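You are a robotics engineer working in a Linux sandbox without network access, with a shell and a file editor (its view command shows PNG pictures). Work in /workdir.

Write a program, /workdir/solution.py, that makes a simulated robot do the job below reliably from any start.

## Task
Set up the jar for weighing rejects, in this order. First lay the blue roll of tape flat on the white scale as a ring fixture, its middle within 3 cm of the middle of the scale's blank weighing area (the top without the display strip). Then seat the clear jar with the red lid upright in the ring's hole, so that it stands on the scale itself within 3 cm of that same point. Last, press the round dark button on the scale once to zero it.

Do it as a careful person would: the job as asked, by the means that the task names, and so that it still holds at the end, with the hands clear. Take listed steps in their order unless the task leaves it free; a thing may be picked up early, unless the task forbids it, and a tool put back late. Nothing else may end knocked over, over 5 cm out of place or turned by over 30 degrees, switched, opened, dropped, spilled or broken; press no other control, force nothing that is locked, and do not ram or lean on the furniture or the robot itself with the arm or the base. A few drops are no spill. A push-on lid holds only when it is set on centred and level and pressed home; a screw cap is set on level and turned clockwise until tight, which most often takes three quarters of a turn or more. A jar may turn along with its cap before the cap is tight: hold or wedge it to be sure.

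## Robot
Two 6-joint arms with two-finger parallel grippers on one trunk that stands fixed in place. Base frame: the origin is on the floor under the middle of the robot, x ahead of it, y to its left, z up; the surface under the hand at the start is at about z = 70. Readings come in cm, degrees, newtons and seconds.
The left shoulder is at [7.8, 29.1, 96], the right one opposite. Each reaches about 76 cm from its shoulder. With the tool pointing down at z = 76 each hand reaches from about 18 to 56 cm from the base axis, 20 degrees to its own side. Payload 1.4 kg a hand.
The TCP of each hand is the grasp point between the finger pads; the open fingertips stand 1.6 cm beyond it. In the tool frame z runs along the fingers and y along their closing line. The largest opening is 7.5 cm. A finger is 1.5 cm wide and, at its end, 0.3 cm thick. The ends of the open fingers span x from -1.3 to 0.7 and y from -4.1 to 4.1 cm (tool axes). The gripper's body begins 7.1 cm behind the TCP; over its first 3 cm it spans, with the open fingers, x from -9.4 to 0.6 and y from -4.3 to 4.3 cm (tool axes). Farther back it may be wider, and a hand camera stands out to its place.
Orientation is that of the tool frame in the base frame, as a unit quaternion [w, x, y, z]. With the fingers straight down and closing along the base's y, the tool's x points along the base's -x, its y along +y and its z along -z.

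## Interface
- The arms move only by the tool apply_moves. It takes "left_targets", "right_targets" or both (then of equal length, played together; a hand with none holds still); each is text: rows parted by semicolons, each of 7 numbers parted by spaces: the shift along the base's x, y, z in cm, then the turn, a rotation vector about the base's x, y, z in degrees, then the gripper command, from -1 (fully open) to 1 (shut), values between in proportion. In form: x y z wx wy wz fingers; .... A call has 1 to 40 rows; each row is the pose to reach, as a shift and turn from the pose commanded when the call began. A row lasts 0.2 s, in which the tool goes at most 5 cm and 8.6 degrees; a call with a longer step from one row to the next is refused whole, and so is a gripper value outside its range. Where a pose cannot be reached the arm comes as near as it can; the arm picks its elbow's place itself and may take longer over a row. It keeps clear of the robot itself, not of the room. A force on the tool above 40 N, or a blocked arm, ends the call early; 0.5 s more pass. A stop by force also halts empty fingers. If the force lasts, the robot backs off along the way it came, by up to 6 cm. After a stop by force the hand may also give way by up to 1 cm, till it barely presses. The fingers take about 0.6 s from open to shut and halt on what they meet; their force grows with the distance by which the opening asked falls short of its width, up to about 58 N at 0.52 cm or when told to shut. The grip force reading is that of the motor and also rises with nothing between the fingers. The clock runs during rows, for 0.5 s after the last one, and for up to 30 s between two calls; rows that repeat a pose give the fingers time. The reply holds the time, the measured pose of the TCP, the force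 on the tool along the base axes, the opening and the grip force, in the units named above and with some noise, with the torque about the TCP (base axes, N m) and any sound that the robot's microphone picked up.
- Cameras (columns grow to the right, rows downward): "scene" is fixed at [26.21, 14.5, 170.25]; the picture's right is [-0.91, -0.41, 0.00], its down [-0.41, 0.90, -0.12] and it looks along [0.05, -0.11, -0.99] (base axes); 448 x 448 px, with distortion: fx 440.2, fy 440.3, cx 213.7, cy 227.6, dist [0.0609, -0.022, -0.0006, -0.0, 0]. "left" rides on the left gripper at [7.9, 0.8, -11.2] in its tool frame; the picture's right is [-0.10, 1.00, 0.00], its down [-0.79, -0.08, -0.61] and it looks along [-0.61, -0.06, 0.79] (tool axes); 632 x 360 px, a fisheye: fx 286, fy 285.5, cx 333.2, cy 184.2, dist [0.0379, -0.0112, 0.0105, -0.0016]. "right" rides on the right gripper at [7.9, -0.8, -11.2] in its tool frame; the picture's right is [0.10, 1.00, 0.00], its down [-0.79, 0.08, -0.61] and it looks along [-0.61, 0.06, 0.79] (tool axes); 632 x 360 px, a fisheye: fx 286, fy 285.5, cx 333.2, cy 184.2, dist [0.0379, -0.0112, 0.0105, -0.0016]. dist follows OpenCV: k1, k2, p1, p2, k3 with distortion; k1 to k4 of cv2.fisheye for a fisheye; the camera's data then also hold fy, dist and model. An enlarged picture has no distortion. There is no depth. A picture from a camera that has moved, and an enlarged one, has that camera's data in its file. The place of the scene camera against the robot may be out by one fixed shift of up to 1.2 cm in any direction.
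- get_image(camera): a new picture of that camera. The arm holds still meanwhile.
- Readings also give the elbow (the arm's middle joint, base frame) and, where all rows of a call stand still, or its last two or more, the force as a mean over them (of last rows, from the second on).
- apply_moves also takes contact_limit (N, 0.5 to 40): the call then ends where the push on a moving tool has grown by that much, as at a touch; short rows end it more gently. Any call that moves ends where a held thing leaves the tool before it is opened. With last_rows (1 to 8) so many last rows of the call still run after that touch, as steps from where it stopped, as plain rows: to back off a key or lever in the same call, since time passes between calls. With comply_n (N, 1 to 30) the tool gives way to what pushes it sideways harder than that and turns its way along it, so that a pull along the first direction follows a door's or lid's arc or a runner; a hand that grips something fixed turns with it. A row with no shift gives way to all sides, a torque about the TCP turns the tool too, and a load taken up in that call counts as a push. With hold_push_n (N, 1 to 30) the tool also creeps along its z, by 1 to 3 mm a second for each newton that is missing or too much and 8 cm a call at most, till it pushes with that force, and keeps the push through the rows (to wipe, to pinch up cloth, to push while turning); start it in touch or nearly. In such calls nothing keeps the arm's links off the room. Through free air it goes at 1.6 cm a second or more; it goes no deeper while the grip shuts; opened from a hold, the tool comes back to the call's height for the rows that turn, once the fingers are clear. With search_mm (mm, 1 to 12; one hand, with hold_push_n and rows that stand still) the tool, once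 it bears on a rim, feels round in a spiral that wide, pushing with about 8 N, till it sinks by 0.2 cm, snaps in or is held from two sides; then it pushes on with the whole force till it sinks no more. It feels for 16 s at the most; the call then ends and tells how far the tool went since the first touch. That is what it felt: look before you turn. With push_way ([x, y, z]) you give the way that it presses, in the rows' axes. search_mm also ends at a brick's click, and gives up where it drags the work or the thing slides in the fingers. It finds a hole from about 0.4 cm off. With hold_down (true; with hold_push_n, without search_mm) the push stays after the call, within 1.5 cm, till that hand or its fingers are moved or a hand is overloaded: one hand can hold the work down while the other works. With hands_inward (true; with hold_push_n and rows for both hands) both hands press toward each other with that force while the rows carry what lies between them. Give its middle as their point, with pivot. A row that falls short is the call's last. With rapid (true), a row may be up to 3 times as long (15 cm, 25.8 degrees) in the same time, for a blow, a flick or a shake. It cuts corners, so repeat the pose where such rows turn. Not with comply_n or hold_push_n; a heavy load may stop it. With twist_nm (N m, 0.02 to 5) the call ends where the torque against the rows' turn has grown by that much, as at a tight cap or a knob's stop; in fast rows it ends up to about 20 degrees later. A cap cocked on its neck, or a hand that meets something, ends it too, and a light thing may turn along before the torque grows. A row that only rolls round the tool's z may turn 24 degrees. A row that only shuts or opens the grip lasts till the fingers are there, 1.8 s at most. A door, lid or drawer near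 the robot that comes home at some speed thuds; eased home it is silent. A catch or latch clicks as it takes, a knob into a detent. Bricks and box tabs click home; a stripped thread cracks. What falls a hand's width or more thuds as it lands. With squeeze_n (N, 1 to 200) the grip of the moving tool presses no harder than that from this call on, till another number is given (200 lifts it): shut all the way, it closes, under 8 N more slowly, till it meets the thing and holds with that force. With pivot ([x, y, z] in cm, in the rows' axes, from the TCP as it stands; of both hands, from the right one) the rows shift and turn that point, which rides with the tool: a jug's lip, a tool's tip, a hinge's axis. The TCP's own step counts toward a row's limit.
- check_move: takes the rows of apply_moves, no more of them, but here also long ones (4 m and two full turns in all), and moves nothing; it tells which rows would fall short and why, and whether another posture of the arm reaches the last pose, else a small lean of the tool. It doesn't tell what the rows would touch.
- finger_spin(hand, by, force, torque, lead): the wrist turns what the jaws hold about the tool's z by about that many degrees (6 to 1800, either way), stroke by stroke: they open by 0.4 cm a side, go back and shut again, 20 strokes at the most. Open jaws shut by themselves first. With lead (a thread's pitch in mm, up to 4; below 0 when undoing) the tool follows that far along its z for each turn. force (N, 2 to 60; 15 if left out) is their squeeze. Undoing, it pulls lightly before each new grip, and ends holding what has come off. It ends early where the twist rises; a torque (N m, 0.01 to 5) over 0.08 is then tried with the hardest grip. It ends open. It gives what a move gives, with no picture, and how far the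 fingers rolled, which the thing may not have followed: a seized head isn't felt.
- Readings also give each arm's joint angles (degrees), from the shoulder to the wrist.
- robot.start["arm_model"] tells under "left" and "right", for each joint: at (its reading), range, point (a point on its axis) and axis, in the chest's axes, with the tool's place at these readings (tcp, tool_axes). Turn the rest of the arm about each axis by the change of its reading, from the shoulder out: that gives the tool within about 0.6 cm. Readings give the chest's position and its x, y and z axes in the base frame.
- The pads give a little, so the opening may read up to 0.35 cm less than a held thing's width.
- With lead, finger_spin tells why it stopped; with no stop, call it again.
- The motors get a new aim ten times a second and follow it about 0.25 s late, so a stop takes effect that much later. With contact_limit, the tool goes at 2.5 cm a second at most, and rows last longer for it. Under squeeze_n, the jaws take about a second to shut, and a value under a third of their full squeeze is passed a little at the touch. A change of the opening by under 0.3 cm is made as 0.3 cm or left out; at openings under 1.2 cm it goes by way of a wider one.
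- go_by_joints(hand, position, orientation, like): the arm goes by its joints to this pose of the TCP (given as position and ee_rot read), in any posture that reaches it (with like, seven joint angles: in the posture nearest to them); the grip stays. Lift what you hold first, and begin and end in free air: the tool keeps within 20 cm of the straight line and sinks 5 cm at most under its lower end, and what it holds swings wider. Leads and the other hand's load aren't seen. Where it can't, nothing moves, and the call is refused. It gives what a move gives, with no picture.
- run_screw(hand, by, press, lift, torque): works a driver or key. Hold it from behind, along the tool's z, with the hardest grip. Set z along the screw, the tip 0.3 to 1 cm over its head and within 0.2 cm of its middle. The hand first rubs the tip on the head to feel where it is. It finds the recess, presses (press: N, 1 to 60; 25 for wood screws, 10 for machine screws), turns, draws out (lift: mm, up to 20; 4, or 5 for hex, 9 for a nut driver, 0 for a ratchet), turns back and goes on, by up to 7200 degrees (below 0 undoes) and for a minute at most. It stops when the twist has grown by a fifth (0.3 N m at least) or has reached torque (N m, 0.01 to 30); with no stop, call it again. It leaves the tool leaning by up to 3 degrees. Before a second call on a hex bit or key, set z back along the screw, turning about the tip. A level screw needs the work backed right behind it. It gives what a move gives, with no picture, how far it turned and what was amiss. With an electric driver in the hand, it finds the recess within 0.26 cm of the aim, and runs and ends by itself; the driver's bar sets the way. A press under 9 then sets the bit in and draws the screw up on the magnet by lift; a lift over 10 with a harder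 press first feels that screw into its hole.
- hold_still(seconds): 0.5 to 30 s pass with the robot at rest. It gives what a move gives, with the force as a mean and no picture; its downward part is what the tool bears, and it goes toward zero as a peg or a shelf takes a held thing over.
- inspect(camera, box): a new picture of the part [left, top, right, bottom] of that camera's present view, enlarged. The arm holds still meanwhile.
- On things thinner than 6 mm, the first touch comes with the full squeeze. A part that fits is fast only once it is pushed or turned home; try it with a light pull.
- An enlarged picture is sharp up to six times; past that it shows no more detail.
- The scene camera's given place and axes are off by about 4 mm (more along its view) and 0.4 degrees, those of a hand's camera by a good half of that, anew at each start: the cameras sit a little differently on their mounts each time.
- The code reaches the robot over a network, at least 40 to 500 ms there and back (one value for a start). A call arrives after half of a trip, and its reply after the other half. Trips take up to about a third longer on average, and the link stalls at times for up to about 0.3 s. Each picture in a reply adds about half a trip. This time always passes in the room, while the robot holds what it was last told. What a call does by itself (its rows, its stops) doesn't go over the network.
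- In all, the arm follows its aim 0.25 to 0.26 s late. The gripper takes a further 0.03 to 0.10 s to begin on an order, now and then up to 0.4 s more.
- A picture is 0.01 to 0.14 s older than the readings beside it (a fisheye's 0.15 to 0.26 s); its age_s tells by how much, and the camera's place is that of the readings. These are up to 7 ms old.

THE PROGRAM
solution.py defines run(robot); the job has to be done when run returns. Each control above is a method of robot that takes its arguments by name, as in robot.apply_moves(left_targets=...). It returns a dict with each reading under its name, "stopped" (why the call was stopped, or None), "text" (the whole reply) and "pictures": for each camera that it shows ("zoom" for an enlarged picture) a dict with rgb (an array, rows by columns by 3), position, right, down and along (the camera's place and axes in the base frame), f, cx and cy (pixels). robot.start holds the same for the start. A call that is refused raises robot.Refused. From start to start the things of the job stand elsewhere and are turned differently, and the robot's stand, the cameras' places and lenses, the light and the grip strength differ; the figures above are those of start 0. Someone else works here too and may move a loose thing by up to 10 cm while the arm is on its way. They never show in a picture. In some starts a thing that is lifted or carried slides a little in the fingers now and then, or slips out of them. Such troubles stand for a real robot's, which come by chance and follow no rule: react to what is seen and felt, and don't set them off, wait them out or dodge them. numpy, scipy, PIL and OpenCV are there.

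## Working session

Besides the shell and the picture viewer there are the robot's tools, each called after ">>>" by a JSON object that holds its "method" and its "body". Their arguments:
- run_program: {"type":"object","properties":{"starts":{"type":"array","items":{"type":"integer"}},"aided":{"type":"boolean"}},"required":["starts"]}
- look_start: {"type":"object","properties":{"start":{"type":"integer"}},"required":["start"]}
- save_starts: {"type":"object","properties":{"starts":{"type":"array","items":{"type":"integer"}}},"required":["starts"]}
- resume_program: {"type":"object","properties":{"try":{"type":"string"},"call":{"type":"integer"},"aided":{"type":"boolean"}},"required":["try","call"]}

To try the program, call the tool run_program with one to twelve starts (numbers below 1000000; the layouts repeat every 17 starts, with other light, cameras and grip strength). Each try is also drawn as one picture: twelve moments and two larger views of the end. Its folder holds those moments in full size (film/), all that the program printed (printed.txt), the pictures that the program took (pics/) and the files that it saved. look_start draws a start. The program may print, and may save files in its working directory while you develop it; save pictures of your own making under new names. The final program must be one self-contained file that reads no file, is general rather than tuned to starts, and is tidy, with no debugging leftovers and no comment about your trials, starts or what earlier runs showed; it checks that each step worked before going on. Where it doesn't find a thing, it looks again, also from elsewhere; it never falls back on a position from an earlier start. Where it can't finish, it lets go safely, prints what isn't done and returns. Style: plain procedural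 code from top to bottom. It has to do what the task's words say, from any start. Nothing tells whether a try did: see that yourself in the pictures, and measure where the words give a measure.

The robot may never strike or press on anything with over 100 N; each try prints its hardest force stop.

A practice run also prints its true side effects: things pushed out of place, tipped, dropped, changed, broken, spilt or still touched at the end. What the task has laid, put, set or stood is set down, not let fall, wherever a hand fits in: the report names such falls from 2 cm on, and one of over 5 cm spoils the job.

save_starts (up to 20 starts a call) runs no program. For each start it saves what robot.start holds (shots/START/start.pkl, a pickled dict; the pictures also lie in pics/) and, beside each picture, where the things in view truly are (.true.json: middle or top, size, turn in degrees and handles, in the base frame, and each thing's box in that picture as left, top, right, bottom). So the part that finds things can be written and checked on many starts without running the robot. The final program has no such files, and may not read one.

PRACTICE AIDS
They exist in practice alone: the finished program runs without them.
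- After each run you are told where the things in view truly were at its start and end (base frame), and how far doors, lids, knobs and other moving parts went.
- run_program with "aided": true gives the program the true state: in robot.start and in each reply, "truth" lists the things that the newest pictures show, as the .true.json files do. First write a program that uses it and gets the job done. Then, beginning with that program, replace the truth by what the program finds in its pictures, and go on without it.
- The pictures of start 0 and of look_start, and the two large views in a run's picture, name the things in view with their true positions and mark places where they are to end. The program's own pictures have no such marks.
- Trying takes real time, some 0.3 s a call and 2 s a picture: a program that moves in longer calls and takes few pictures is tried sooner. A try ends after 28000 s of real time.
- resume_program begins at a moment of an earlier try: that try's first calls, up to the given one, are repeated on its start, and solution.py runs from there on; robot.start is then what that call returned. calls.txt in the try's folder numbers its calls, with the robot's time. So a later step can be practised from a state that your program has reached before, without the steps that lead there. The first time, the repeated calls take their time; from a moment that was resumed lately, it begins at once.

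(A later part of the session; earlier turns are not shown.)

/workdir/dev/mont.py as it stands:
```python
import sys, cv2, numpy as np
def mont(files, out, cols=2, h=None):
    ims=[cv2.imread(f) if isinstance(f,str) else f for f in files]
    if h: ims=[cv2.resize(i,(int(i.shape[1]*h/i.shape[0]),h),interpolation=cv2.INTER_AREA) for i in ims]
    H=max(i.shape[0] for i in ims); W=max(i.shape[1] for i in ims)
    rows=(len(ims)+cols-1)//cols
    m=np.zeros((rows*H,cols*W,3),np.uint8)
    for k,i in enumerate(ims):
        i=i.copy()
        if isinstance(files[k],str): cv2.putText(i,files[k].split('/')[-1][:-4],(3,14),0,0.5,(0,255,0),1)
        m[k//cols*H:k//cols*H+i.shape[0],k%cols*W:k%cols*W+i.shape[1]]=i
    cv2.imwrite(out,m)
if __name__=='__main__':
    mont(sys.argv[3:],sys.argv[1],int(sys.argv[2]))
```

```bash
cd /workdir; cut -c1-215 runs/006_start0/printed.txt | sed 's/  */ /g; s/get_image {.camera.: //' | head -190
```

```text
1 t2.1 l 6 by [ 1.45 16.23 -6.67 -0.34 0.23 0.12 -1. ] -> [31.06 32.18 95.25] F [4.3, -1.0, 2.6] op 7.5 0.1 
2 t4.2 r 6 by [ -5.73 -17.59 2.57 -0.46 0.23 -0.23 -1. ] -> [ 31.2 -31.96 94.92] F [1.0, 0.7, 0.1] op 7.5 0.1 
3 'scene'} [('tape', [35.5, -23.3, 71.2], 0), (' jar', [45.7, 36.7, 74.4], 0), ('btn', -0.0)]
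 * scene tilt None table 70.28 {'scale': (([44.52, 2.92, 70.28, 0.22]), 0.99), 'ring': (([ 35.11, -22.52, 70.28, 0. ]), 0.99), 'jar': (([45.12, 37.76, 70.28, 0. ]), 0.42)}
4 'left'} [('tape', [35.5, -23.3, 71.2], 0), (' jar', [45.7, 36.7, 74.4], 0), ('btn', -0.0)]
 * left tilt [-0.52 -2.99] table 69.95 {'scale': (([45.42, 1.64, 69.95, 0.65]), 0.91), 'ring': (([ 36.21, -24.11, 69.95, 0. ]), 0.42), 'jar': (([45.51, 36.63, 69.95, 0. ]), 1.0)}
5 'right'} [('tape', [35.5, -23.3, 71.2], 0), (' jar', [45.7, 36.7, 74.4], 0), ('btn', -0.0)]
 * right tilt [-0.56 1.19] table 69.99 {'scale': (([45.74, 1.61, 69.99, -0.79]), 0.89), 'ring': (([ 35.8 , -23.5 , 69.99, 0. ]), 1.0)}
 * plan ring [(6, 'right', 0, -1), (6, 'right', 0, 1), (8, 'right', 10, -1), (8, 'right', 10, 1), (14, 'right', 20, -1), (14, 'right', 20, 1)]
6 t9.9 r 7 by [ 5.08 4.89 -14.54 0.66 -1.58 14.64 -1. ] -> [ 36.23 -27.36 80.81] F [-2.4, -0.1, 1.0] op 7.5 0.0 
7 'right'} [('tape', [35.5, -23.3, 71.2], 0), (' jar', [45.7, 36.7, 74.4], 0), ('btn', -0.0)]
 * right tilt [0.12 1.22] table 70.09 {'scale': (([65.6 , 43.24, 70.09, 60.49]), 0.38), 'ring': (([ 35.54, -23. , 70.09, 0. ]), 0.97), 'jar': (([48.39, 43.25, 70.09, 0. ]), 0.53)}
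8 t12.1 r 3 by [ 0.48 -0.19 -4.82 -1.02 0.51 0.53 -0.23] -> [ 36.66 -27.23 75.9 ] F [-3.0, -0.5, 0.8] op 4.6 0.0 
9 t13.4 r 2 by [ 0.05 -0.32 0.09 -0.29 0.14 -0.29 -0.23] -> [ 36.6 -27.47 75.9 ] F [-3.3, -0.5, 2.4] op 4.6 0.2 
10 'right'} [('tape', [35.5, -23.3, 71.2], 0), (' jar', [45.7, 36.7, 74.4], 0), ('btn', -0.0)]
 * right tilt [-0.96 1.27] table 69.98 {'scale': (([45.38, 1.73, 69.98, -0.79]), 0.76), 'ring': (([ 35.46, -23.26, 69.98, 0. ]), 0.89)}
11 t15.5 r 2 by [ 0.03 -0.34 -0.82 1.29 -0.19 -0.19 -0.23] -> [ 37.01 -27.7 75.28] F [0.8, 0.5, 2.5] op 4.6 0.1 
12 t16.8 r 2 by [-0.38 -0.11 -0.2 0.25 0.72 -0.19 -0.23] -> [ 36.61 -27.91 75.05] F [-1.7, 0.8, 2.5] op 4.6 0.2 
13 'right'} [('tape', [35.5, -23.3, 71.2], 0), (' jar', [45.7, 36.7, 74.4], 0), ('btn', -0.0)]
 * right tilt [-1.06 1.25] table 69.98 {'scale': (([45.44, 1.62, 69.98, -0.93]), 0.78), 'ring': (([ 35.47, -23.33, 69.98, 0. ]), 0.85)}
14 t18.8 r 2 by [ 0.03 0.03 -0.37 0.11 -0.1 0.05 -0.23] -> [ 36.43 -27.94 74.65] F [-1.3, 0.1, 1.9] op 4.6 0.1 
15 t20.1 r 2 by [ 0.21 0.06 0.03 0.18 -0.67 0.05 -0.23] -> [ 36.69 -27.86 74.59] F [0.1, 0.6, 1.0] op 4.6 0.1 
16 t21.8 r 4 by [-0.05 -0.02 -1.51 -0.25 -0.03 0.17 -0.23] {'contact_limit': 12} -> [ 36.75 -27.86 73.18] F [0.7, 0.4, 2.2] op 4.6 0.0 
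17 t23.3 r 3 by [-0.11 -0.02 -1.1 -0.17 0.21 -0.18 -0.23] {'contact_limit': 12} -> [ 36.68 -27.9 72.16] F [-0.3, 0.1, 2.2] op 4.6 0.1 
18 'right'} [('tape', [35.5, -23.3, 71.2], 0), (' jar', [45.7, 36.7, 74.4], 0), ('btn', -0.0)]
 * right tilt [-1.06 1.36] table 69.97 {'scale': (([45.42, 1.57, 69.97, -0.7 ]), 0.77), 'ring': (([ 35.48, -23.32, 69.97, 0. ]), 0.69)}
 * before grip [ 0.03 -0.03 0.09]
19 t26.8 r 4 by [0. 0. 0. 0. 0. 0. 1.] {'squeeze_n': 30} -> [ 36.5 -27.92 72. ] F [-1.3, 0.3, 1.6] op 1.9 28.9 
20 'right'} [('tape', [36.2, -23.3, 71.3], 0), (' jar', [45.7, 36.7, 74.4], 0), ('btn', -0.0)]
 * held ring top shift [ 0.7 -0.02 0.03] foot shift [ 0.71 -0.01 0.04] tilt [ 0.22 -0.2 ] {'ring': 0.6458333333333334}
21 t28.9 r 4 by [ 0. 0. 4.4 -0.22 -0.37 -0.06 1. ] -> [ 35.93 -27.96 75.48] F [0.0, -0.9, -2.5] op 1.9 28.3 
22 'right'} [('tape', [35.6, -23.5, 74.7], 1), (' jar', [45.7, 36.7, 74.4], 0), ('btn', -0.0)]
 * held ring top shift [ 0.72 -0.05 -0. ] foot shift [ 0.69 -0.06 -0.01] tilt [-0.21 0.78] {'ring': 0.6736111111111112}
23 t33.4 r 15 by [ 8.57 26.55 1.15 -0.18 -1.38 -35.45 1. ] -> [44.87 -1.6 77.36] F [-6.0, -4.5, -0.2] op 1.82 28.7 
24 t34.7 r 2 by [-0.37 0.19 -0.73 1.67 1.33 -0.04 1. ] -> [44.58 -1.37 76.86] F [-2.9, -2.2, 1.0] op 1.82 27.9 
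25 'right'} [('tape', [46.9, 2.1, 75.7], 2), (' jar', [45.7, 36.7, 74.4], 0), ('btn', -0.0)]
 * right nothing
 * held ring top shift [ 0.46 -0.32 0.03] foot shift [ 0.37 -0.27 0. ] tilt [1.22 2.16] {'ring': 0.7083333333333334}
26 t36.8 r 2 by [-0.08 -0.04 -1.53 0.58 0.48 -0.02 1. ] -> [44.48 -1.33 75.41] F [0.5, -0.9, 0.4] op 1.82 28.5 
27 'right'} [('tape', [46.7, 2.2, 74.3], 3), (' jar', [45.7, 36.7, 74.4], 0), ('btn', -0.0)]
 * right tilt [-1.8 1.48] table 70.15 {'scale': (([45.01, 2.54, 70.15, -1.02]), 0.41)}
 * held ring top shift [ 0.46 -0.3 -0.01] foot shift [ 0.34 -0.25 -0.03] tilt [0.97 2.87] {'ring': 0.7013888888888888}
28 t38.8 r 2 by [ 0.52 -0.5 -0.62 0.9 -0.03 0.09 1. ] -> [44.84 -1.71 74.69] F [-1.4, -0.5, 0.8] op 1.85 28.7 
29 t40.2 r 2 by [ 0.16 -0.12 0.1 0.04 -0.33 0.34 1. ] -> [44.97 -1.85 74.43] F [3.3, 2.0, -0.3] op 1.82 29.0 
30 t41.4 r 2 by [ 0.03 0.02 0.36 -0.13 0.04 -0.14 1. ] -> [44.91 -1.91 74.45] F [-2.0, -1.3, -0.4] op 1.82 28.4 
31 t42.6 r 2 by [ 0.09 0.08 0.34 -0.04 -0.09 -0.03 1. ] -> [44.77 -2.02 74.64] F [-4.0, -2.1, -1.6] op 1.82 28.1 
32 'right'} [('tape', [46.9, 1.7, 73.5], 3), (' jar', [45.7, 36.7, 74.4], 0), ('btn', -0.0)]
 * right tilt [-1.81 1.44] table 70.20 {'scale': (([45.11, 2.43, 70.2 , -1.11]), 0.43)}
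 * held ring top shift [ 0.49 -0.31 -0.01] foot shift [ 0.36 -0.24 -0.04] tilt [1.54 3.06] {'ring': 0.7013888888888888}
33 t44.6 r 2 by [ 0.33 0.07 0.01 0.22 -0.57 0.11 1. ] -> [45.27 -1.78 75.18] F [0.6, 1.9, -1.6] op 1.82 28.5 
34 t45.9 r 2 by [-0.17 -0.17 -0.54 -0.24 0.1 -0.01 1. ] -> [45.13 -1.94 74.58] F [1.1, 2.2, -0.2] op 1.82 28.5 
35 t47.4 r 3 by [-0.03 -0.01 -0.94 -0.24 0.1 0.11 1. ] {'contact_limit': 8} -> [45.38 -1.84 74.36] F [4.7, 3.4, -0.1] op 1.82 28.7 stopped in row 3 (right hand): the force on the tool changed by as much as was 
 * touched
 * down [0.29 0.12 0.34]
36 'right'} [('tape', [47.5, 1.8, 73.3], 3), (' jar', [45.7, 36.7, 74.4], 0), ('btn', -0.0)]
37 t50.2 r 4 by [ 0. 0. 0. 0. 0. 0. -0.23] -> [45.34 -1.82 74.34] F [0.6, 0.4, -0.4] op 4.62 0.0 
38 t51.7 r 3 by [ 0.04 -0.02 1.52 -0.29 0.45 -0.14 -0.23] -> [44.75 -2.24 74.87] F [0.1, 0.1, -1.9] op 4.62 0.1 
39 t53.3 r 4 by [ 0.63 0.4 3.99 0.84 -1.03 -0.02 -0.23] -> [45.63 -1.72 78.92] F [-5.9, -4.5, -1.9] op 4.62 0.1 
40 'right'} [('tape', [47.6, 1.8, 73.0], 0), (' jar', [45.7, 36.7, 74.4], 0), ('btn', -0.0)]
 * right tilt [-1.84 1.81] table 70.24 {'scale': (([44.85, 2.51, 70.24, -1.13]), 0.44), 'ring': (([47.58, 2.27, 72.04, 0. ]), 0.89)}
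41 'scene'} [('tape', [47.6, 1.8, 73.0], 0), (' jar', [45.7, 36.7, 74.4], 0), ('btn', -0.0)]
42 inspect {'camera': 'scene', 'box': [157, 176, 233, 252]} [('tape', [47.6, 1.8, 73.0], 0), (' jar', [45.7, 36.7, 74.4], 0), ('btn', -0.0)]
43 t56.9 r 4 by [ 0. 0. 6.08 0. 0. 0. -0.23] -> [45.75 -1.61 85.18] F [-1.0, -0.7, -1.4] op 4.62 0.1 
44 t59.8 r 10 by [-14.75 -30.39 9.82 -0.04 -0.19 20.62 -1. ] -> [ 31.44 -31.94 95.87] F [3.6, 0.2, 2.0] op 7.5 0.2 
45 'scene'} [('tape', [47.6, 1.8, 73.0], 0), (' jar', [45.7, 36.7, 74.4], 0), ('btn', -0.0)]
 * scene tilt None table 70.42 {'scale': (([44.49, 2.94, 70.42, 0.25]), 0.98), 'ring': (([47.09, 2.75, 72.22, 0. ]), 0.98), 'jar': (([45.09, 37.71, 70.42, 0. ]), 0.42)}
46 'left'} [('tape', [47.6, 1.8, 73.0], 0), (' jar', [45.7, 36.7, 74.4], 0), ('btn', -0.0)]
 * left tilt [-0.45 -2.91] table 69.90 {'scale': (([45.35, 1.68, 69.9 , 0.68]), 0.83), 'ring': (([47.97, 1.52, 71.7 , 0. ]), 0.93), 'jar': (([45.55, 36.63, 69.9 , 0. ]), 0.98)}
47 'right'} [('tape', [47.6, 1.8, 73.0], 0), (' jar', [45.7, 36.7, 74.4], 0), ('btn', -0.0)]
 * right tilt [-1.5 1.78] table 69.40 {'scale': (([45.5 , 1.63, 69.4 , -0.63]), 0.85), 'ring': (([48.13, 1.49, 71.2 , 0. ]), 0.94), 'jar': (([46.41, 35.93, 69.4 , 0. ]), 0.45)}
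 * plan jar [(10, 'left', 20, 0), (16, 'left', 10, 0), (26, 'left', 0, 0)]
48 t64.8 l 7 by [ 14.12 5.57 -8.02 1.79 -17.02 10.97 -1. ] -> [44.85 37.69 87.39] F [0.0, -0.8, 1.1] op 7.5 0.0 
49 'left'} [('tape', [47.6, 1.8, 73.0], 0), (' jar', [45.7, 36.7, 74.4], 0), ('btn', -0.0)]
 * left tilt [ 1.07 -0.47] table 69.59 {'ring': (([48.36, 0.42, 69.59, 0. ]), 0.53), 'jar': (([45.23, 36.71, 69.59, 0. ]), 0.97)}
50 t67.2 l 3 by [ 0.38 -0.98 -5.3 -0.96 -2.54 0.26 -1. ] -> [45.57 37.26 82.38] F [0.1, 0.6, 2.6] op 7.5 0.0 
51 t68.4 l 2 by [-0.34 -0.55 -0.29 -0.32 0.46 -0.36 -1. ] -> [45.13 36.67 81.88] F [0.4, 1.0, 1.3] op 7.5 0.0 
52 t69.7 l 2 by [ 0.1 0.04 0.21 0.15 -0.09 -0.06 -1. ] -> [45.14 36.62 81.87] F [-1.9, 0.3, -0.3] op 7.5 0.1 
53 t71.1 l 2 by [ 0.09 0.09 0.22 0.16 -0.2 -0.07 -1. ] -> [45.13 36.48 81.87] F [-2.1, 0.4, -0.2] op 7.5 0.0 
54 'left'} [('tape', [47.6, 1.8, 73.0], 0), (' jar', [45.7, 36.7, 74.4], 0), ('btn', -0.0)]
 * left tilt [ 1.07 -0.47] table 69.63 {'jar': (([45.36, 36.44, 69.63, 0. ]), 0.9)}
55 t73.1 l 2 by [ 0.23 -0.04 -0.54 0.25 -0.19 0.07 -1. ] -> [45.58 36.48 81.88] F [-0.3, 1.2, 1.3] op 7.5 0.1 
56 t74.4 l 2 by [-0.22 -0.04 -0.55 0.05 0.72 0.06 -1. ] -> [45.43 36.39 81.39] F [-0.8, 0.8, 0.9] op 7.5 0.1 
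57 'left'} [('tape', [47.6, 1.8, 73.0], 0), (' jar', [45.7, 36.7, 74.4], 0), ('btn', -0.0)]
 * left tilt [ 1.07 -0.47] table 69.57 {'jar': (([45.37, 36.47, 69.57, 0. ]), 0.88)}
58 t76.5 l 2 by [-0.06 0.08 -0.52 -0.03 0.12 0.15 -1. ] -> [45.46 36.4 80.94] F [-0.7, 0.6, 1.0] op 7.5 0.1 
59 t77.7 l 2 by [-0.09 0.07 -0.07 -0.19 -0.12 -0.12 -1. ] -> [45.41 36.44 80.8 ] F [1.8, 0.0, 2.0] op 7.5 0.1 
60 t79.9 l 6 by [-0.04 0.03 -2.98 -0.05 -0.1 -0.21 -1. ] {'contact_limit': 12} -> [45.28 36.43 77.77] F [-3.4, 0.1, 2.4] op 7.5 0.1 
61 t82.0 l 6 by [ 0.09 0.04 -2.4 -0.08 -0.22 0.01 -1. ] {'contact_limit': 12} -> [45.54 36.57 75.4 ] F [-0.3, 0.3, 2.9] op 7.5 0.0 
62 'left'} [('tape', [47.6, 1.8, 73.0], 0), (' jar', [45.7, 36.7, 74.4], 0), ('btn', -0.0)]
 * left tilt [ 1.07 -0.47] table 69.09 {'jar': (([46.01, 36.5 , 69.09, 0. ]), 0.38)}
 * before grip [-0.47 0.07 0.51]
63 t85.0 l 4 by [0. 0. 0. 0. 0. 0. 1.] {'squeeze_n': 30} -> [45.51 36.52 75.33] F [-0.2, 0.1, 1.9] op 6.22 26.1 
64 'left'} [('tape', [47.6, 1.8, 73.0], 0), (' jar', [45.7, 36.8, 74.4], 0), ('btn', -0.0)]
 * held jar top shift [ 3.1 0.33 -1.67] foot shift [ 0.74 0.22 -2.09] tilt [-0.61 12.26] {'jar': 0.4}
65 t87.7 l 6 by [ 0. 0. 7.27 -0.22 -0.01 -0.01 1. ] -> [44.79 36.4 81.38] F [0.1, 0.5, -2.0] op 6.22 26.4 
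66 'left'} [('tape', [47.6, 1.8, 73.0], 0), (' jar', [44.9, 36.6, 80.4], 1), ('btn', -0.0)]
 * held jar top shift [ 2.13 0.24 -1.12] foot shift [ 0.21 0.36 -1.34] tilt [ 0.65 10.58] {'jar': 0.43333333333333335}
67 t92.8 l 18 by [ 2.43 -33.74 1.6 -0.29 -1.39 -44.67 1. ] -> [47.68 2.85 83.91] F [-5.4, 4.5, -0.5] op 6.22 26.6 
68 t94.1 l 2 by [-0.46 -0.19 -0.93 0.31 0.5 -0.27 1. ] -> [47.41 2.63 83.31] F [-5.6, 3.5, 0.5] op 6.22 26.4 
69 'left'} [('tape', [47.6, 1.8, 73.0], 0), (' jar', [47.4, 2.2, 82.1], 1), ('btn', -0.0)]
 * left tilt [-0.61 -1.68] table 71.60 {'ring': (([47.75, 2.04, 71.6 , 0. ]), 0.55)}
 * held jar top shift [-0.66 0.62 0.88] foot shift [ 0.59 -0.09 0.85] tilt [-4.95 -8.64] {'jar': 0.45}
70 t96.2 l 2 by [-0.19 0.03 -1.63 1.64 1.22 0.18 1. ] -> [46.87 2.74 81.31] F [-4.8, 3.6, -0.3] op 6.22 26.4 
71 t97.5 l 2 by [ 0.35 -0.08 0.37 0.09 -0.74 0.14 1. ] -> [47.3 2.56 81.81] F [-4.4, 3.6, 0.2] op 6.22 26.4 
72 t98.8 l 2 by [-0.08 0.1 -0.13 -0.01 0.02 -0.03 1. ] -> [47.34 2.55 81.81] F [0.4, 0.2, 0.6] op 6.22 26.0 
73 t100.1 l 2 by [-0.12 0.11 -0.13 0.02 0.13 -0.04 1. ] -> [47.11 2.71 81.42] F [2.2, -1.7, 0.8] op 6.22 26.3 
74 'left'} [('tape', [47.6, 1.8, 73.0], 0), (' jar', [47.0, 2.3, 80.1], 2), ('btn', -0.0)]
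 * left tilt [-0.93 -1.7 ] table 69.79 {'scale': (([45.17, 2.26, 69.79, 0.76]), 0.39), 'ring': (([47.85, 2.06, 71.59, 0. ]), 0.62)}
 * held jar top shift [ 0.12 -0.03 -0.05] foot shift [ 0.46 -0.06 -0.03] tilt [-0.16 -2.12] {'jar': 0.48333333333333334}
75 t102.1 l 2 by [ 0.87 -0.74 -0.77 0.15 -0.05 -0.08 1. ] -> [47.81 2.15 80.73] F [-6.1, 4.5, 0.5] op 6.22 26.2 
76 t103.5 l 2 by [ 0.17 -0.18 -0.08 0.28 0.05 0.08 1. ] -> [48.09 1.96 80.67] F [-4.6, 3.4, -0.7] op 6.22 25.9 
77 'left'} [('tape', [47.6, 1.8, 73.0], 0), (' jar', [48.0, 1.6, 79.4], 2), ('btn', -0.0)]
 * left tilt [-0.8 -1.68] table 71.65 {'ring': (([47.8 , 2.04, 71.65, 0. ]), 0.58)}
 * held jar top shift [ 0.1 -0.01 -0.07] foot shift [ 0.54 -0.06 -0.06] tilt [-0.28 -2.72] {'jar': 0.48333333333333334}
78 t105.7 l 2 by [-0.11 0.01 -0.22 0.32 0.21 0.09 1. ] -> [48.07 1.92 80.5 ] F [-3.0, 2.4, 0.0] op 6.22 26.1 
79 t107.6 l 5 by [-0.09 0.05 -1.95 -0.19 -0.24 0.13 1. ] {'contact_limit': 8} -> [48.14 1.82 79.06] F [1.0, 0.2, 1.0] op 6.22 26.2 
80 t109.6 l 4 by [-0.16 0.15 -1.31 -0.13 0.35 0.11 1. ] {'contact_limit': 8} -> [47.97 2.03 77.53] F [-0.9, 1.6, -0.3] op 6.22 26.5 stopped in row 4 (left hand): the force on the tool changed by as much as was
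 * touched
81 t111.1 l 3 by [ 0.01 -0.06 -0.58 -0.04 -0.05 -0.31 1. ] {'contact_limit': 8} -> [48.05 2. 77.5 ] F [-3.5, 2.2, 1.5] op 6.22 26.2 
 * down [0.09 0.03 0.15]
82 'left'} [('tape', [47.6, 1.8, 73.0], 0), (' jar', [48.0, 1.6, 76.3], 2), ('btn', -0.0)]
83 t113.5 l 4 by [ 0. 0. 0. 0. 0. 0. -1.] -> [48.12 1.87 77.49] F [1.4, -0.4, 1.3] op 7.5 0.0 
84 t114.9 l 3 by [-0.07 0.13 1.51 0.19 0.49 -0.07 -1. ] -> [47.49 2.31 77.48] F [-6.2, 4.7, -1.4] op 7.5 0.1 
85 t117.1 l 6 by [ 0.56 -0.31 7.42 -0.94 -1.1 0.17 -1. ] -> [48.29 1.91 84.8 ] F [3.1, -2.1, -2.7] op 7.5 0.1 
86 'left'} [('tape', [47.6, 1.8, 73.0], 0), (' jar', [48.0, 1.6, 76.2], 0), ('btn', -0.0)]
 * left tilt [0.91 0.46] table 71.73 {'ring': (([47.48, 2.52, 71.73, 0. ]), 0.43), 'jar': (([48.03, 2.27, 71.73, 0. ]), 0.9)}
87 'scene'} [('tape', [47.6, 1.8, 73.0], 0), (' jar', [48.0, 1.6, 76.2], 0), ('btn', -0.0)]
88 inspect {'camera': 'scene', 'box': [157, 176, 233, 252]} [('tape', [47.6, 1.8, 73.0], 0), (' jar', [48.0, 1.6, 76.2], 0), ('btn', -0.0)]
89 t122.2 l 11 by [-17.29 30.09 10.2 4.86 16.68 33.5 -1. ] -> [31.34 31.81 96.06] F [5.8, -0.3, 1.7] op 7.5 0.0 
90 'scene'} [('tape', [47.6, 1.8, 73.0], 0), (' jar', [48.0, 1.6, 76.2], 0), ('btn', -0.0)]
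 * scene tilt None table 70.38 {'scale': (([44.5 , 2.93, 70.38, 0.23]), 0.97), 'ring': (([47.09, 2.74, 72.18, 0. ]), 0.81), 'jar': (([47.67, 2.47, 72.18, 0. ]), 1.0)}
91 'left'} [('tape', [47.6, 1.8, 73.0], 0), (' jar', [48.0, 1.6, 76.2], 0), ('btn', -0.0)]
 * left tilt [ 0.48 -2.07] table 68.89 {'scale': (([45.2 , 1.92, 68.89, 1.02]), 0.8), 'ring': (([47.85, 1.71, 70.69, 0. ]), 0.59), 'jar': (([48.34, 1.54, 70.69, 0. ]), 0.8)}
92 'right'} [('tape', [47.6, 1.8, 73.0], 0), (' jar', [48.0, 1.6, 76.2], 0), ('btn', -0.0)]
 * right tilt [-1.18 1.83] table 69.28 {'scale': (([45.66, 1.57, 69.28, -0.89]), 0.76), 'ring': (([48.29, 1.39, 71.08, 0. ]), 0.59), 'jar': (([48.67, 1.19, 71.08, 0. ]), 0.72)}
93 'scene'} [('tape', [47.6, 1.8, 73.0], 0), (' jar', [48.0, 1.6, 76.2], 0), ('btn', -0.0)]
94 inspect {'camera': 'scene', 'box': [157, 176, 233, 252]} [('tape', [47.6, 1.8, 73.0], 0), (' jar', [48.0, 1.6, 76.2], 0), ('btn', -0.0)]
 * press 0.0 left
95 t129.6 l 14 by [ 4.58 -34.41 -10.98 1.85 4.22 -47.87 1. ] -> [35.88 -2.51 85.45] F [-8.9, 10.7, -1.3] op 0.0 3.6 
96 'left'} [('tape', [47.6, 1.8, 73.0], 0), (' jar', [48.0, 1.6, 76.2], 0), ('btn', -0.0)]
 * left tilt [-1.3 -1.54] table 70.26 {'scale': (([45.33, 2.63, 70.26, 0.37]), 0.75), 'ring': (([47.91, 2.41, 72.06, 0. ]), 0.7), 'jar': (([48.38, 2.2 , 72.06, 0. ]), 0.72)}
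97 t132.1 l 4 by [ 0.88 -0.42 -7.49 0.22 -0.36 -0.42 1. ] -> [36.78 -3.3 78.34] F [-0.5, 0.2, 1.4] op 0.0 4.2 
98 t133.4 l 2 by [-0.02 0.37 -0.38 0.2 -0.1 0.19 1. ] -> [36.33 -2.62 77.05] F [0.3, -1.8, -0.4] op 0.0 3.4 
99 t134.6 l 2 by [ 0.43 -0.31 0.91 -0.6 -0.5 0.23 1. ] -> [36.84 -2.98 77.94] F [-0.9, 0.4, -0.9] op 0.0 3.7 
100 'left'} [('tape', [47.6, 1.8, 73.0], 0), (' jar', [48.0, 1.6, 76.2], 0), ('btn', -0.0)]
 * left tilt [-1.48 -1.7 ] table 70.31 {'scale': (([45.49, 2.59, 70.31, 0.54]), 0.7), 'ring': (([48.1 , 2.41, 72.11, 0. ]), 0.69), 'jar': (([48.76, 2.21, 72.11, 0. ]), 0.72)}
101 t136.9 l 2 by [ 0.1 -0.01 -2.43 0.12 0.05 0.19 1. ] -> [37.31 -3.28 76.46] F [-1.0, 1.2, 1.0] op 0.0 3.8 
102 t138.2 l 2 by [-0.37 0.29 -0.95 0.75 0.9 0.08 1. ] -> [36.83 -2.71 75.21] F [-6.7, 6.3, 1.7] op 0.0 3.7 
103 t139.4 l 2 by [ 0.11 -0.28 0.3 -0.28 -0.02 0.08 1. ] -> [36.94 -2.96 75.39] F [-4.2, 5.5, 1.2] op 0.0 3.8 
104 t140.8 l 2 by [ 0. -0.03 0.12 -0.02 -0.01 -0.07 1. ] -> [36.94 -2.94 75.39] F [-1.9, 3.1, 1.7] op 0.0 3.7 
105 'left'} [('tape', [47.6, 1.8, 73.0], 0), (' jar', [48.0, 1.6, 76.2], 0), ('btn', -0.0)]
 * left tilt [-1.56 -1.79] table 70.33 {'scale': (([45.44, 2.52, 70.33, 0.5 ]), 0.64), 'ring': (([48.04, 2.35, 72.13, 0. ]), 0.69), 'jar': (([48.84, 2.13, 72.13, 0. ]), 0.8)}
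106 t142.9 l 2 by [-0.05 -0.12 -0.36 0.05 0.07 -0.07 1. ] -> [36.91 -3. 75.18] F [-4.0, 4.4, 0.8] op 0.0 3.9 
107 t144.3 l 2 by [-0.02 -0.06 -0.15 -0.1 0.01 -0.02 1. ] -> [36.89 -3.14 74.9 ] F [3.9, -4.3, -0.6] op 0.0 4.2 
108 t145.5 l 2 by [ 0. 0.09 0.13 0.01 -0.03 0.09 1. ] -> [36.92 -3.03 74.91] F [0.3, 0.8, -0.3] op 0.0 4.0 
109 t146.8 l 2 by [-0.03 -0.03 0.12 -0.04 -0.14 -0.02 1. ] -> [36.89 -3.05 74.92] F [0.3, -0.5, -0.2] op 0.0 3.9 
110 t148.3 l 3 by [ 0. 0. -0.6 0. 0. 0. 1. ] -> [36.92 -3.14 74.82] F [0.7, -0.8, 0.9] op 0.0 3.5 
 * press [ 0.03 -0.09 0.79]
111 'left'} [('tape', [47.6, 1.8, 73.0], 0), (' jar', [48.0, 1.6, 76.2], 0), ('btn', -0.0)]
112 t150.5 l 3 by [ 0. 0. -0.35 0. 0. 0. 1. ] -> [36.97 -3.19 74.7 ] F [0.7, 1.1, 0.8] op 0.0 3.7 
 * press [ 0.08 -0.14 0.67]
113 'left'} [('tape', [47.6, 1.8, 73.0], 0), (' jar', [48.0, 1.6, 76.2], 0), ('btn', -0.0)]
114 t152.6 l 3 by [ 0. 0. -0.35 0. 0. 0. 1. ] -> [36.95 -3.19 74.28] F [-2.0, 0.8, 0.6] op 0.0 4.0 
 * press [ 0.06 -0.14 0.25]
115 'left'} [('tape', [47.6, 1.8, 73.0], 0), (' jar', [48.0, 1.6, 76.2], 0), ('btn', -0.0)]
116 t154.6 l 3 by [ 0. 0. -0.35 0. 0. 0. 1. ] -> [36.92 -3.15 73.92] F [-1.8, 1.2, 1.5] op 0.0 3.9 [('heard', 'click')]
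 * press [ 0.03 -0.1 -0.11]
117 'left'} [('tape', [47.6, 1.8, 73.0], 0), (' jar', [48.0, 1.6, 76.2], 0), ('btn', 0.09)]
118 t156.6 l 3 by [ 0. 0. -0.35 0. 0. 0. 1. ] -> [36.93 -3.14 73.9 ] F [-0.4, 1.1, 2.8] op 0.0 3.7 
 * press [ 0.04 -0.09 -0.13]
119 'left'} [('tape', [47.6, 1.8, 73.0], 0), (' jar', [48.0, 1.6, 76.2], 0), ('btn', 0.1)]
120 t158.8 l 3 by [ 0. 0. -0.35 0. 0. 0. 1. ] -> [36.92 -3.14 73.8 ] F [-0.5, 1.1, 3.2] op 0.0 3.9 
 * press [ 0.03 -0.09 -0.23]
121 'left'} [('tape', [47.6, 1.8, 73.0], 0), (' jar', [48.0, 1.6, 76.2], 0), ('btn', 0.19)]
122 t161.2 l 5 by [-0.03 0.09 11.23 0.01 -0.03 0.09 1. ] -> [36.76 -2.89 83.13] F [4.2, -3.7, -0.7] op 0.0 3.5 
123 t162.5 l 2 by [0. 0. 1.87 0. 0. 0. 1. ] -> [36.69 -2.7 84.83] F [-0.8, 0.6, -3.3] op 0.0 4.0 
124 t165.5 l 11 by [-5.69 34.7 10.17 -0.57 -1.32 47.17 -1. ] -> [30.96 31.67 95.39] F [-0.1, -0.4, -2.8] op 7.5 0.0 
125 'scene'} [('tape', [47.6, 1.8, 73.0], 0), (' jar', [48.0, 1.6, 76.2], 0), ('btn', -0.0)]
126 inspect {'camera': 'scene', 'box': [157, 176, 233, 252]} [('tape', [47.6, 1.8, 73.0], 0), (' jar', [48.0, 1.6, 76.2], 0), ('btn', -0.0)]
 
```

View /workdir/runs/006_start0/film.png

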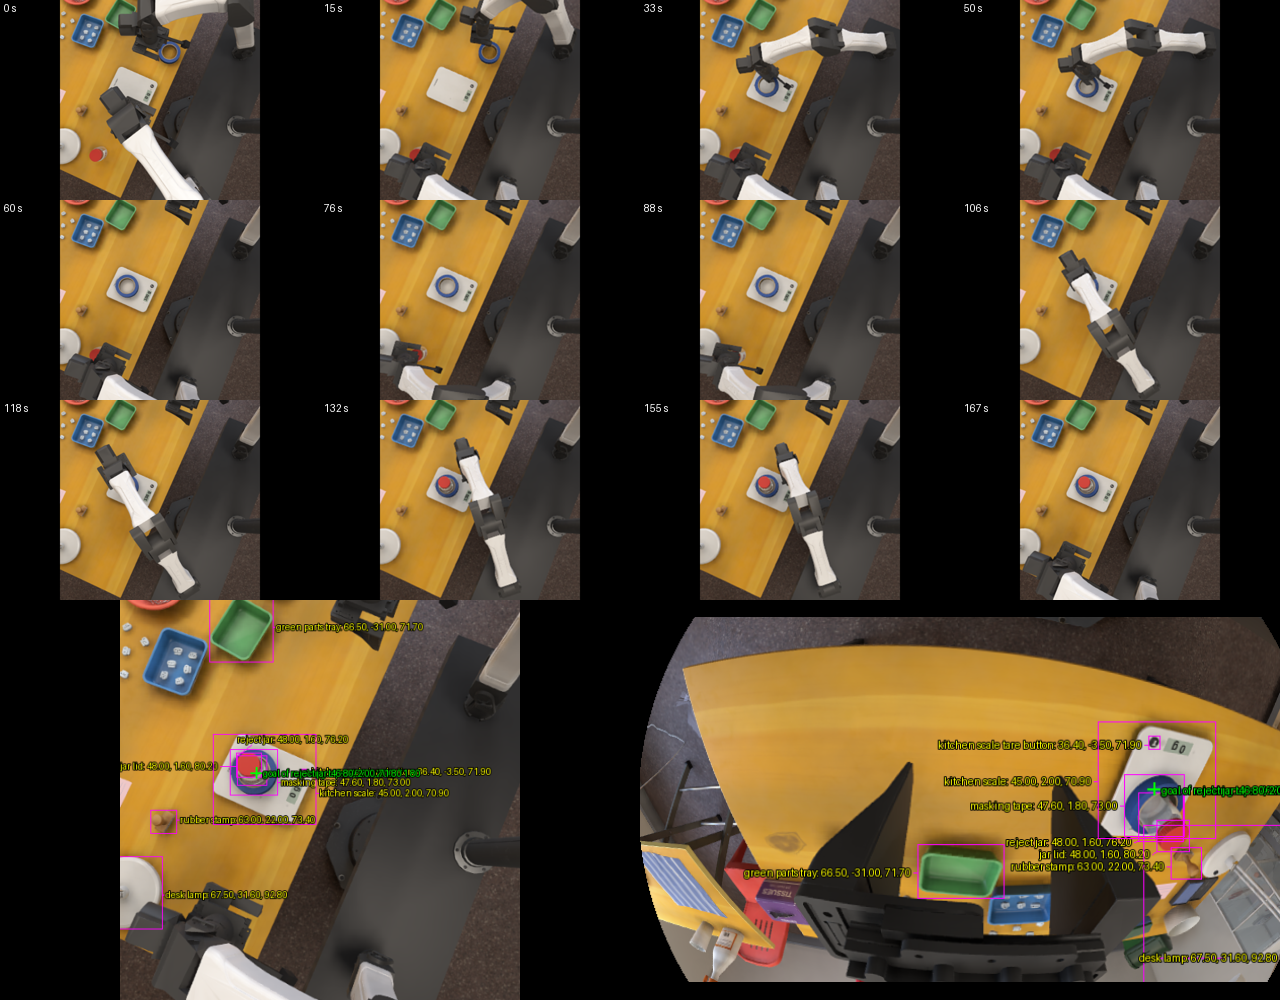

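```bash
cd /workdir; cat > dev/show.py <<'EOF'
import sys, pickle, cv2, numpy as np, glob
sys.path.insert(0,'dev')
from mont import mont
def load(run):
    d=glob.glob(f'runs/{int(run):03d}_*')[0]
    L=pickle.load(open(d+'/log.pkl','rb'))
    for n,kw,r in L:
        for p in r.get('pictures',{}).values(): p['rgb']=cv2.imdecode(p['rgb'],1)
    return L
if __name__=='__main__':
    L=load(sys.argv[1]); ims=[]
    for a in sys.argv[3:]:
        im=list(L[int(a)][2]['pictures'].values())[0]['rgb'][:,:,::-1].copy()
        cv2.putText(im,a,(4,18),0,0.6,(0,255,0),2); ims.append(im)
    mont(ims,'pics/m1.png',int(sys.argv[2]),h=360)
EOF
python3 dev/show.py 6 2 20 25 57 62 66 74 117 121; cp pics/m1.png pics/m2.png; python3 dev/show.py 6 3 42 88 126
```

```text
(no output)
```

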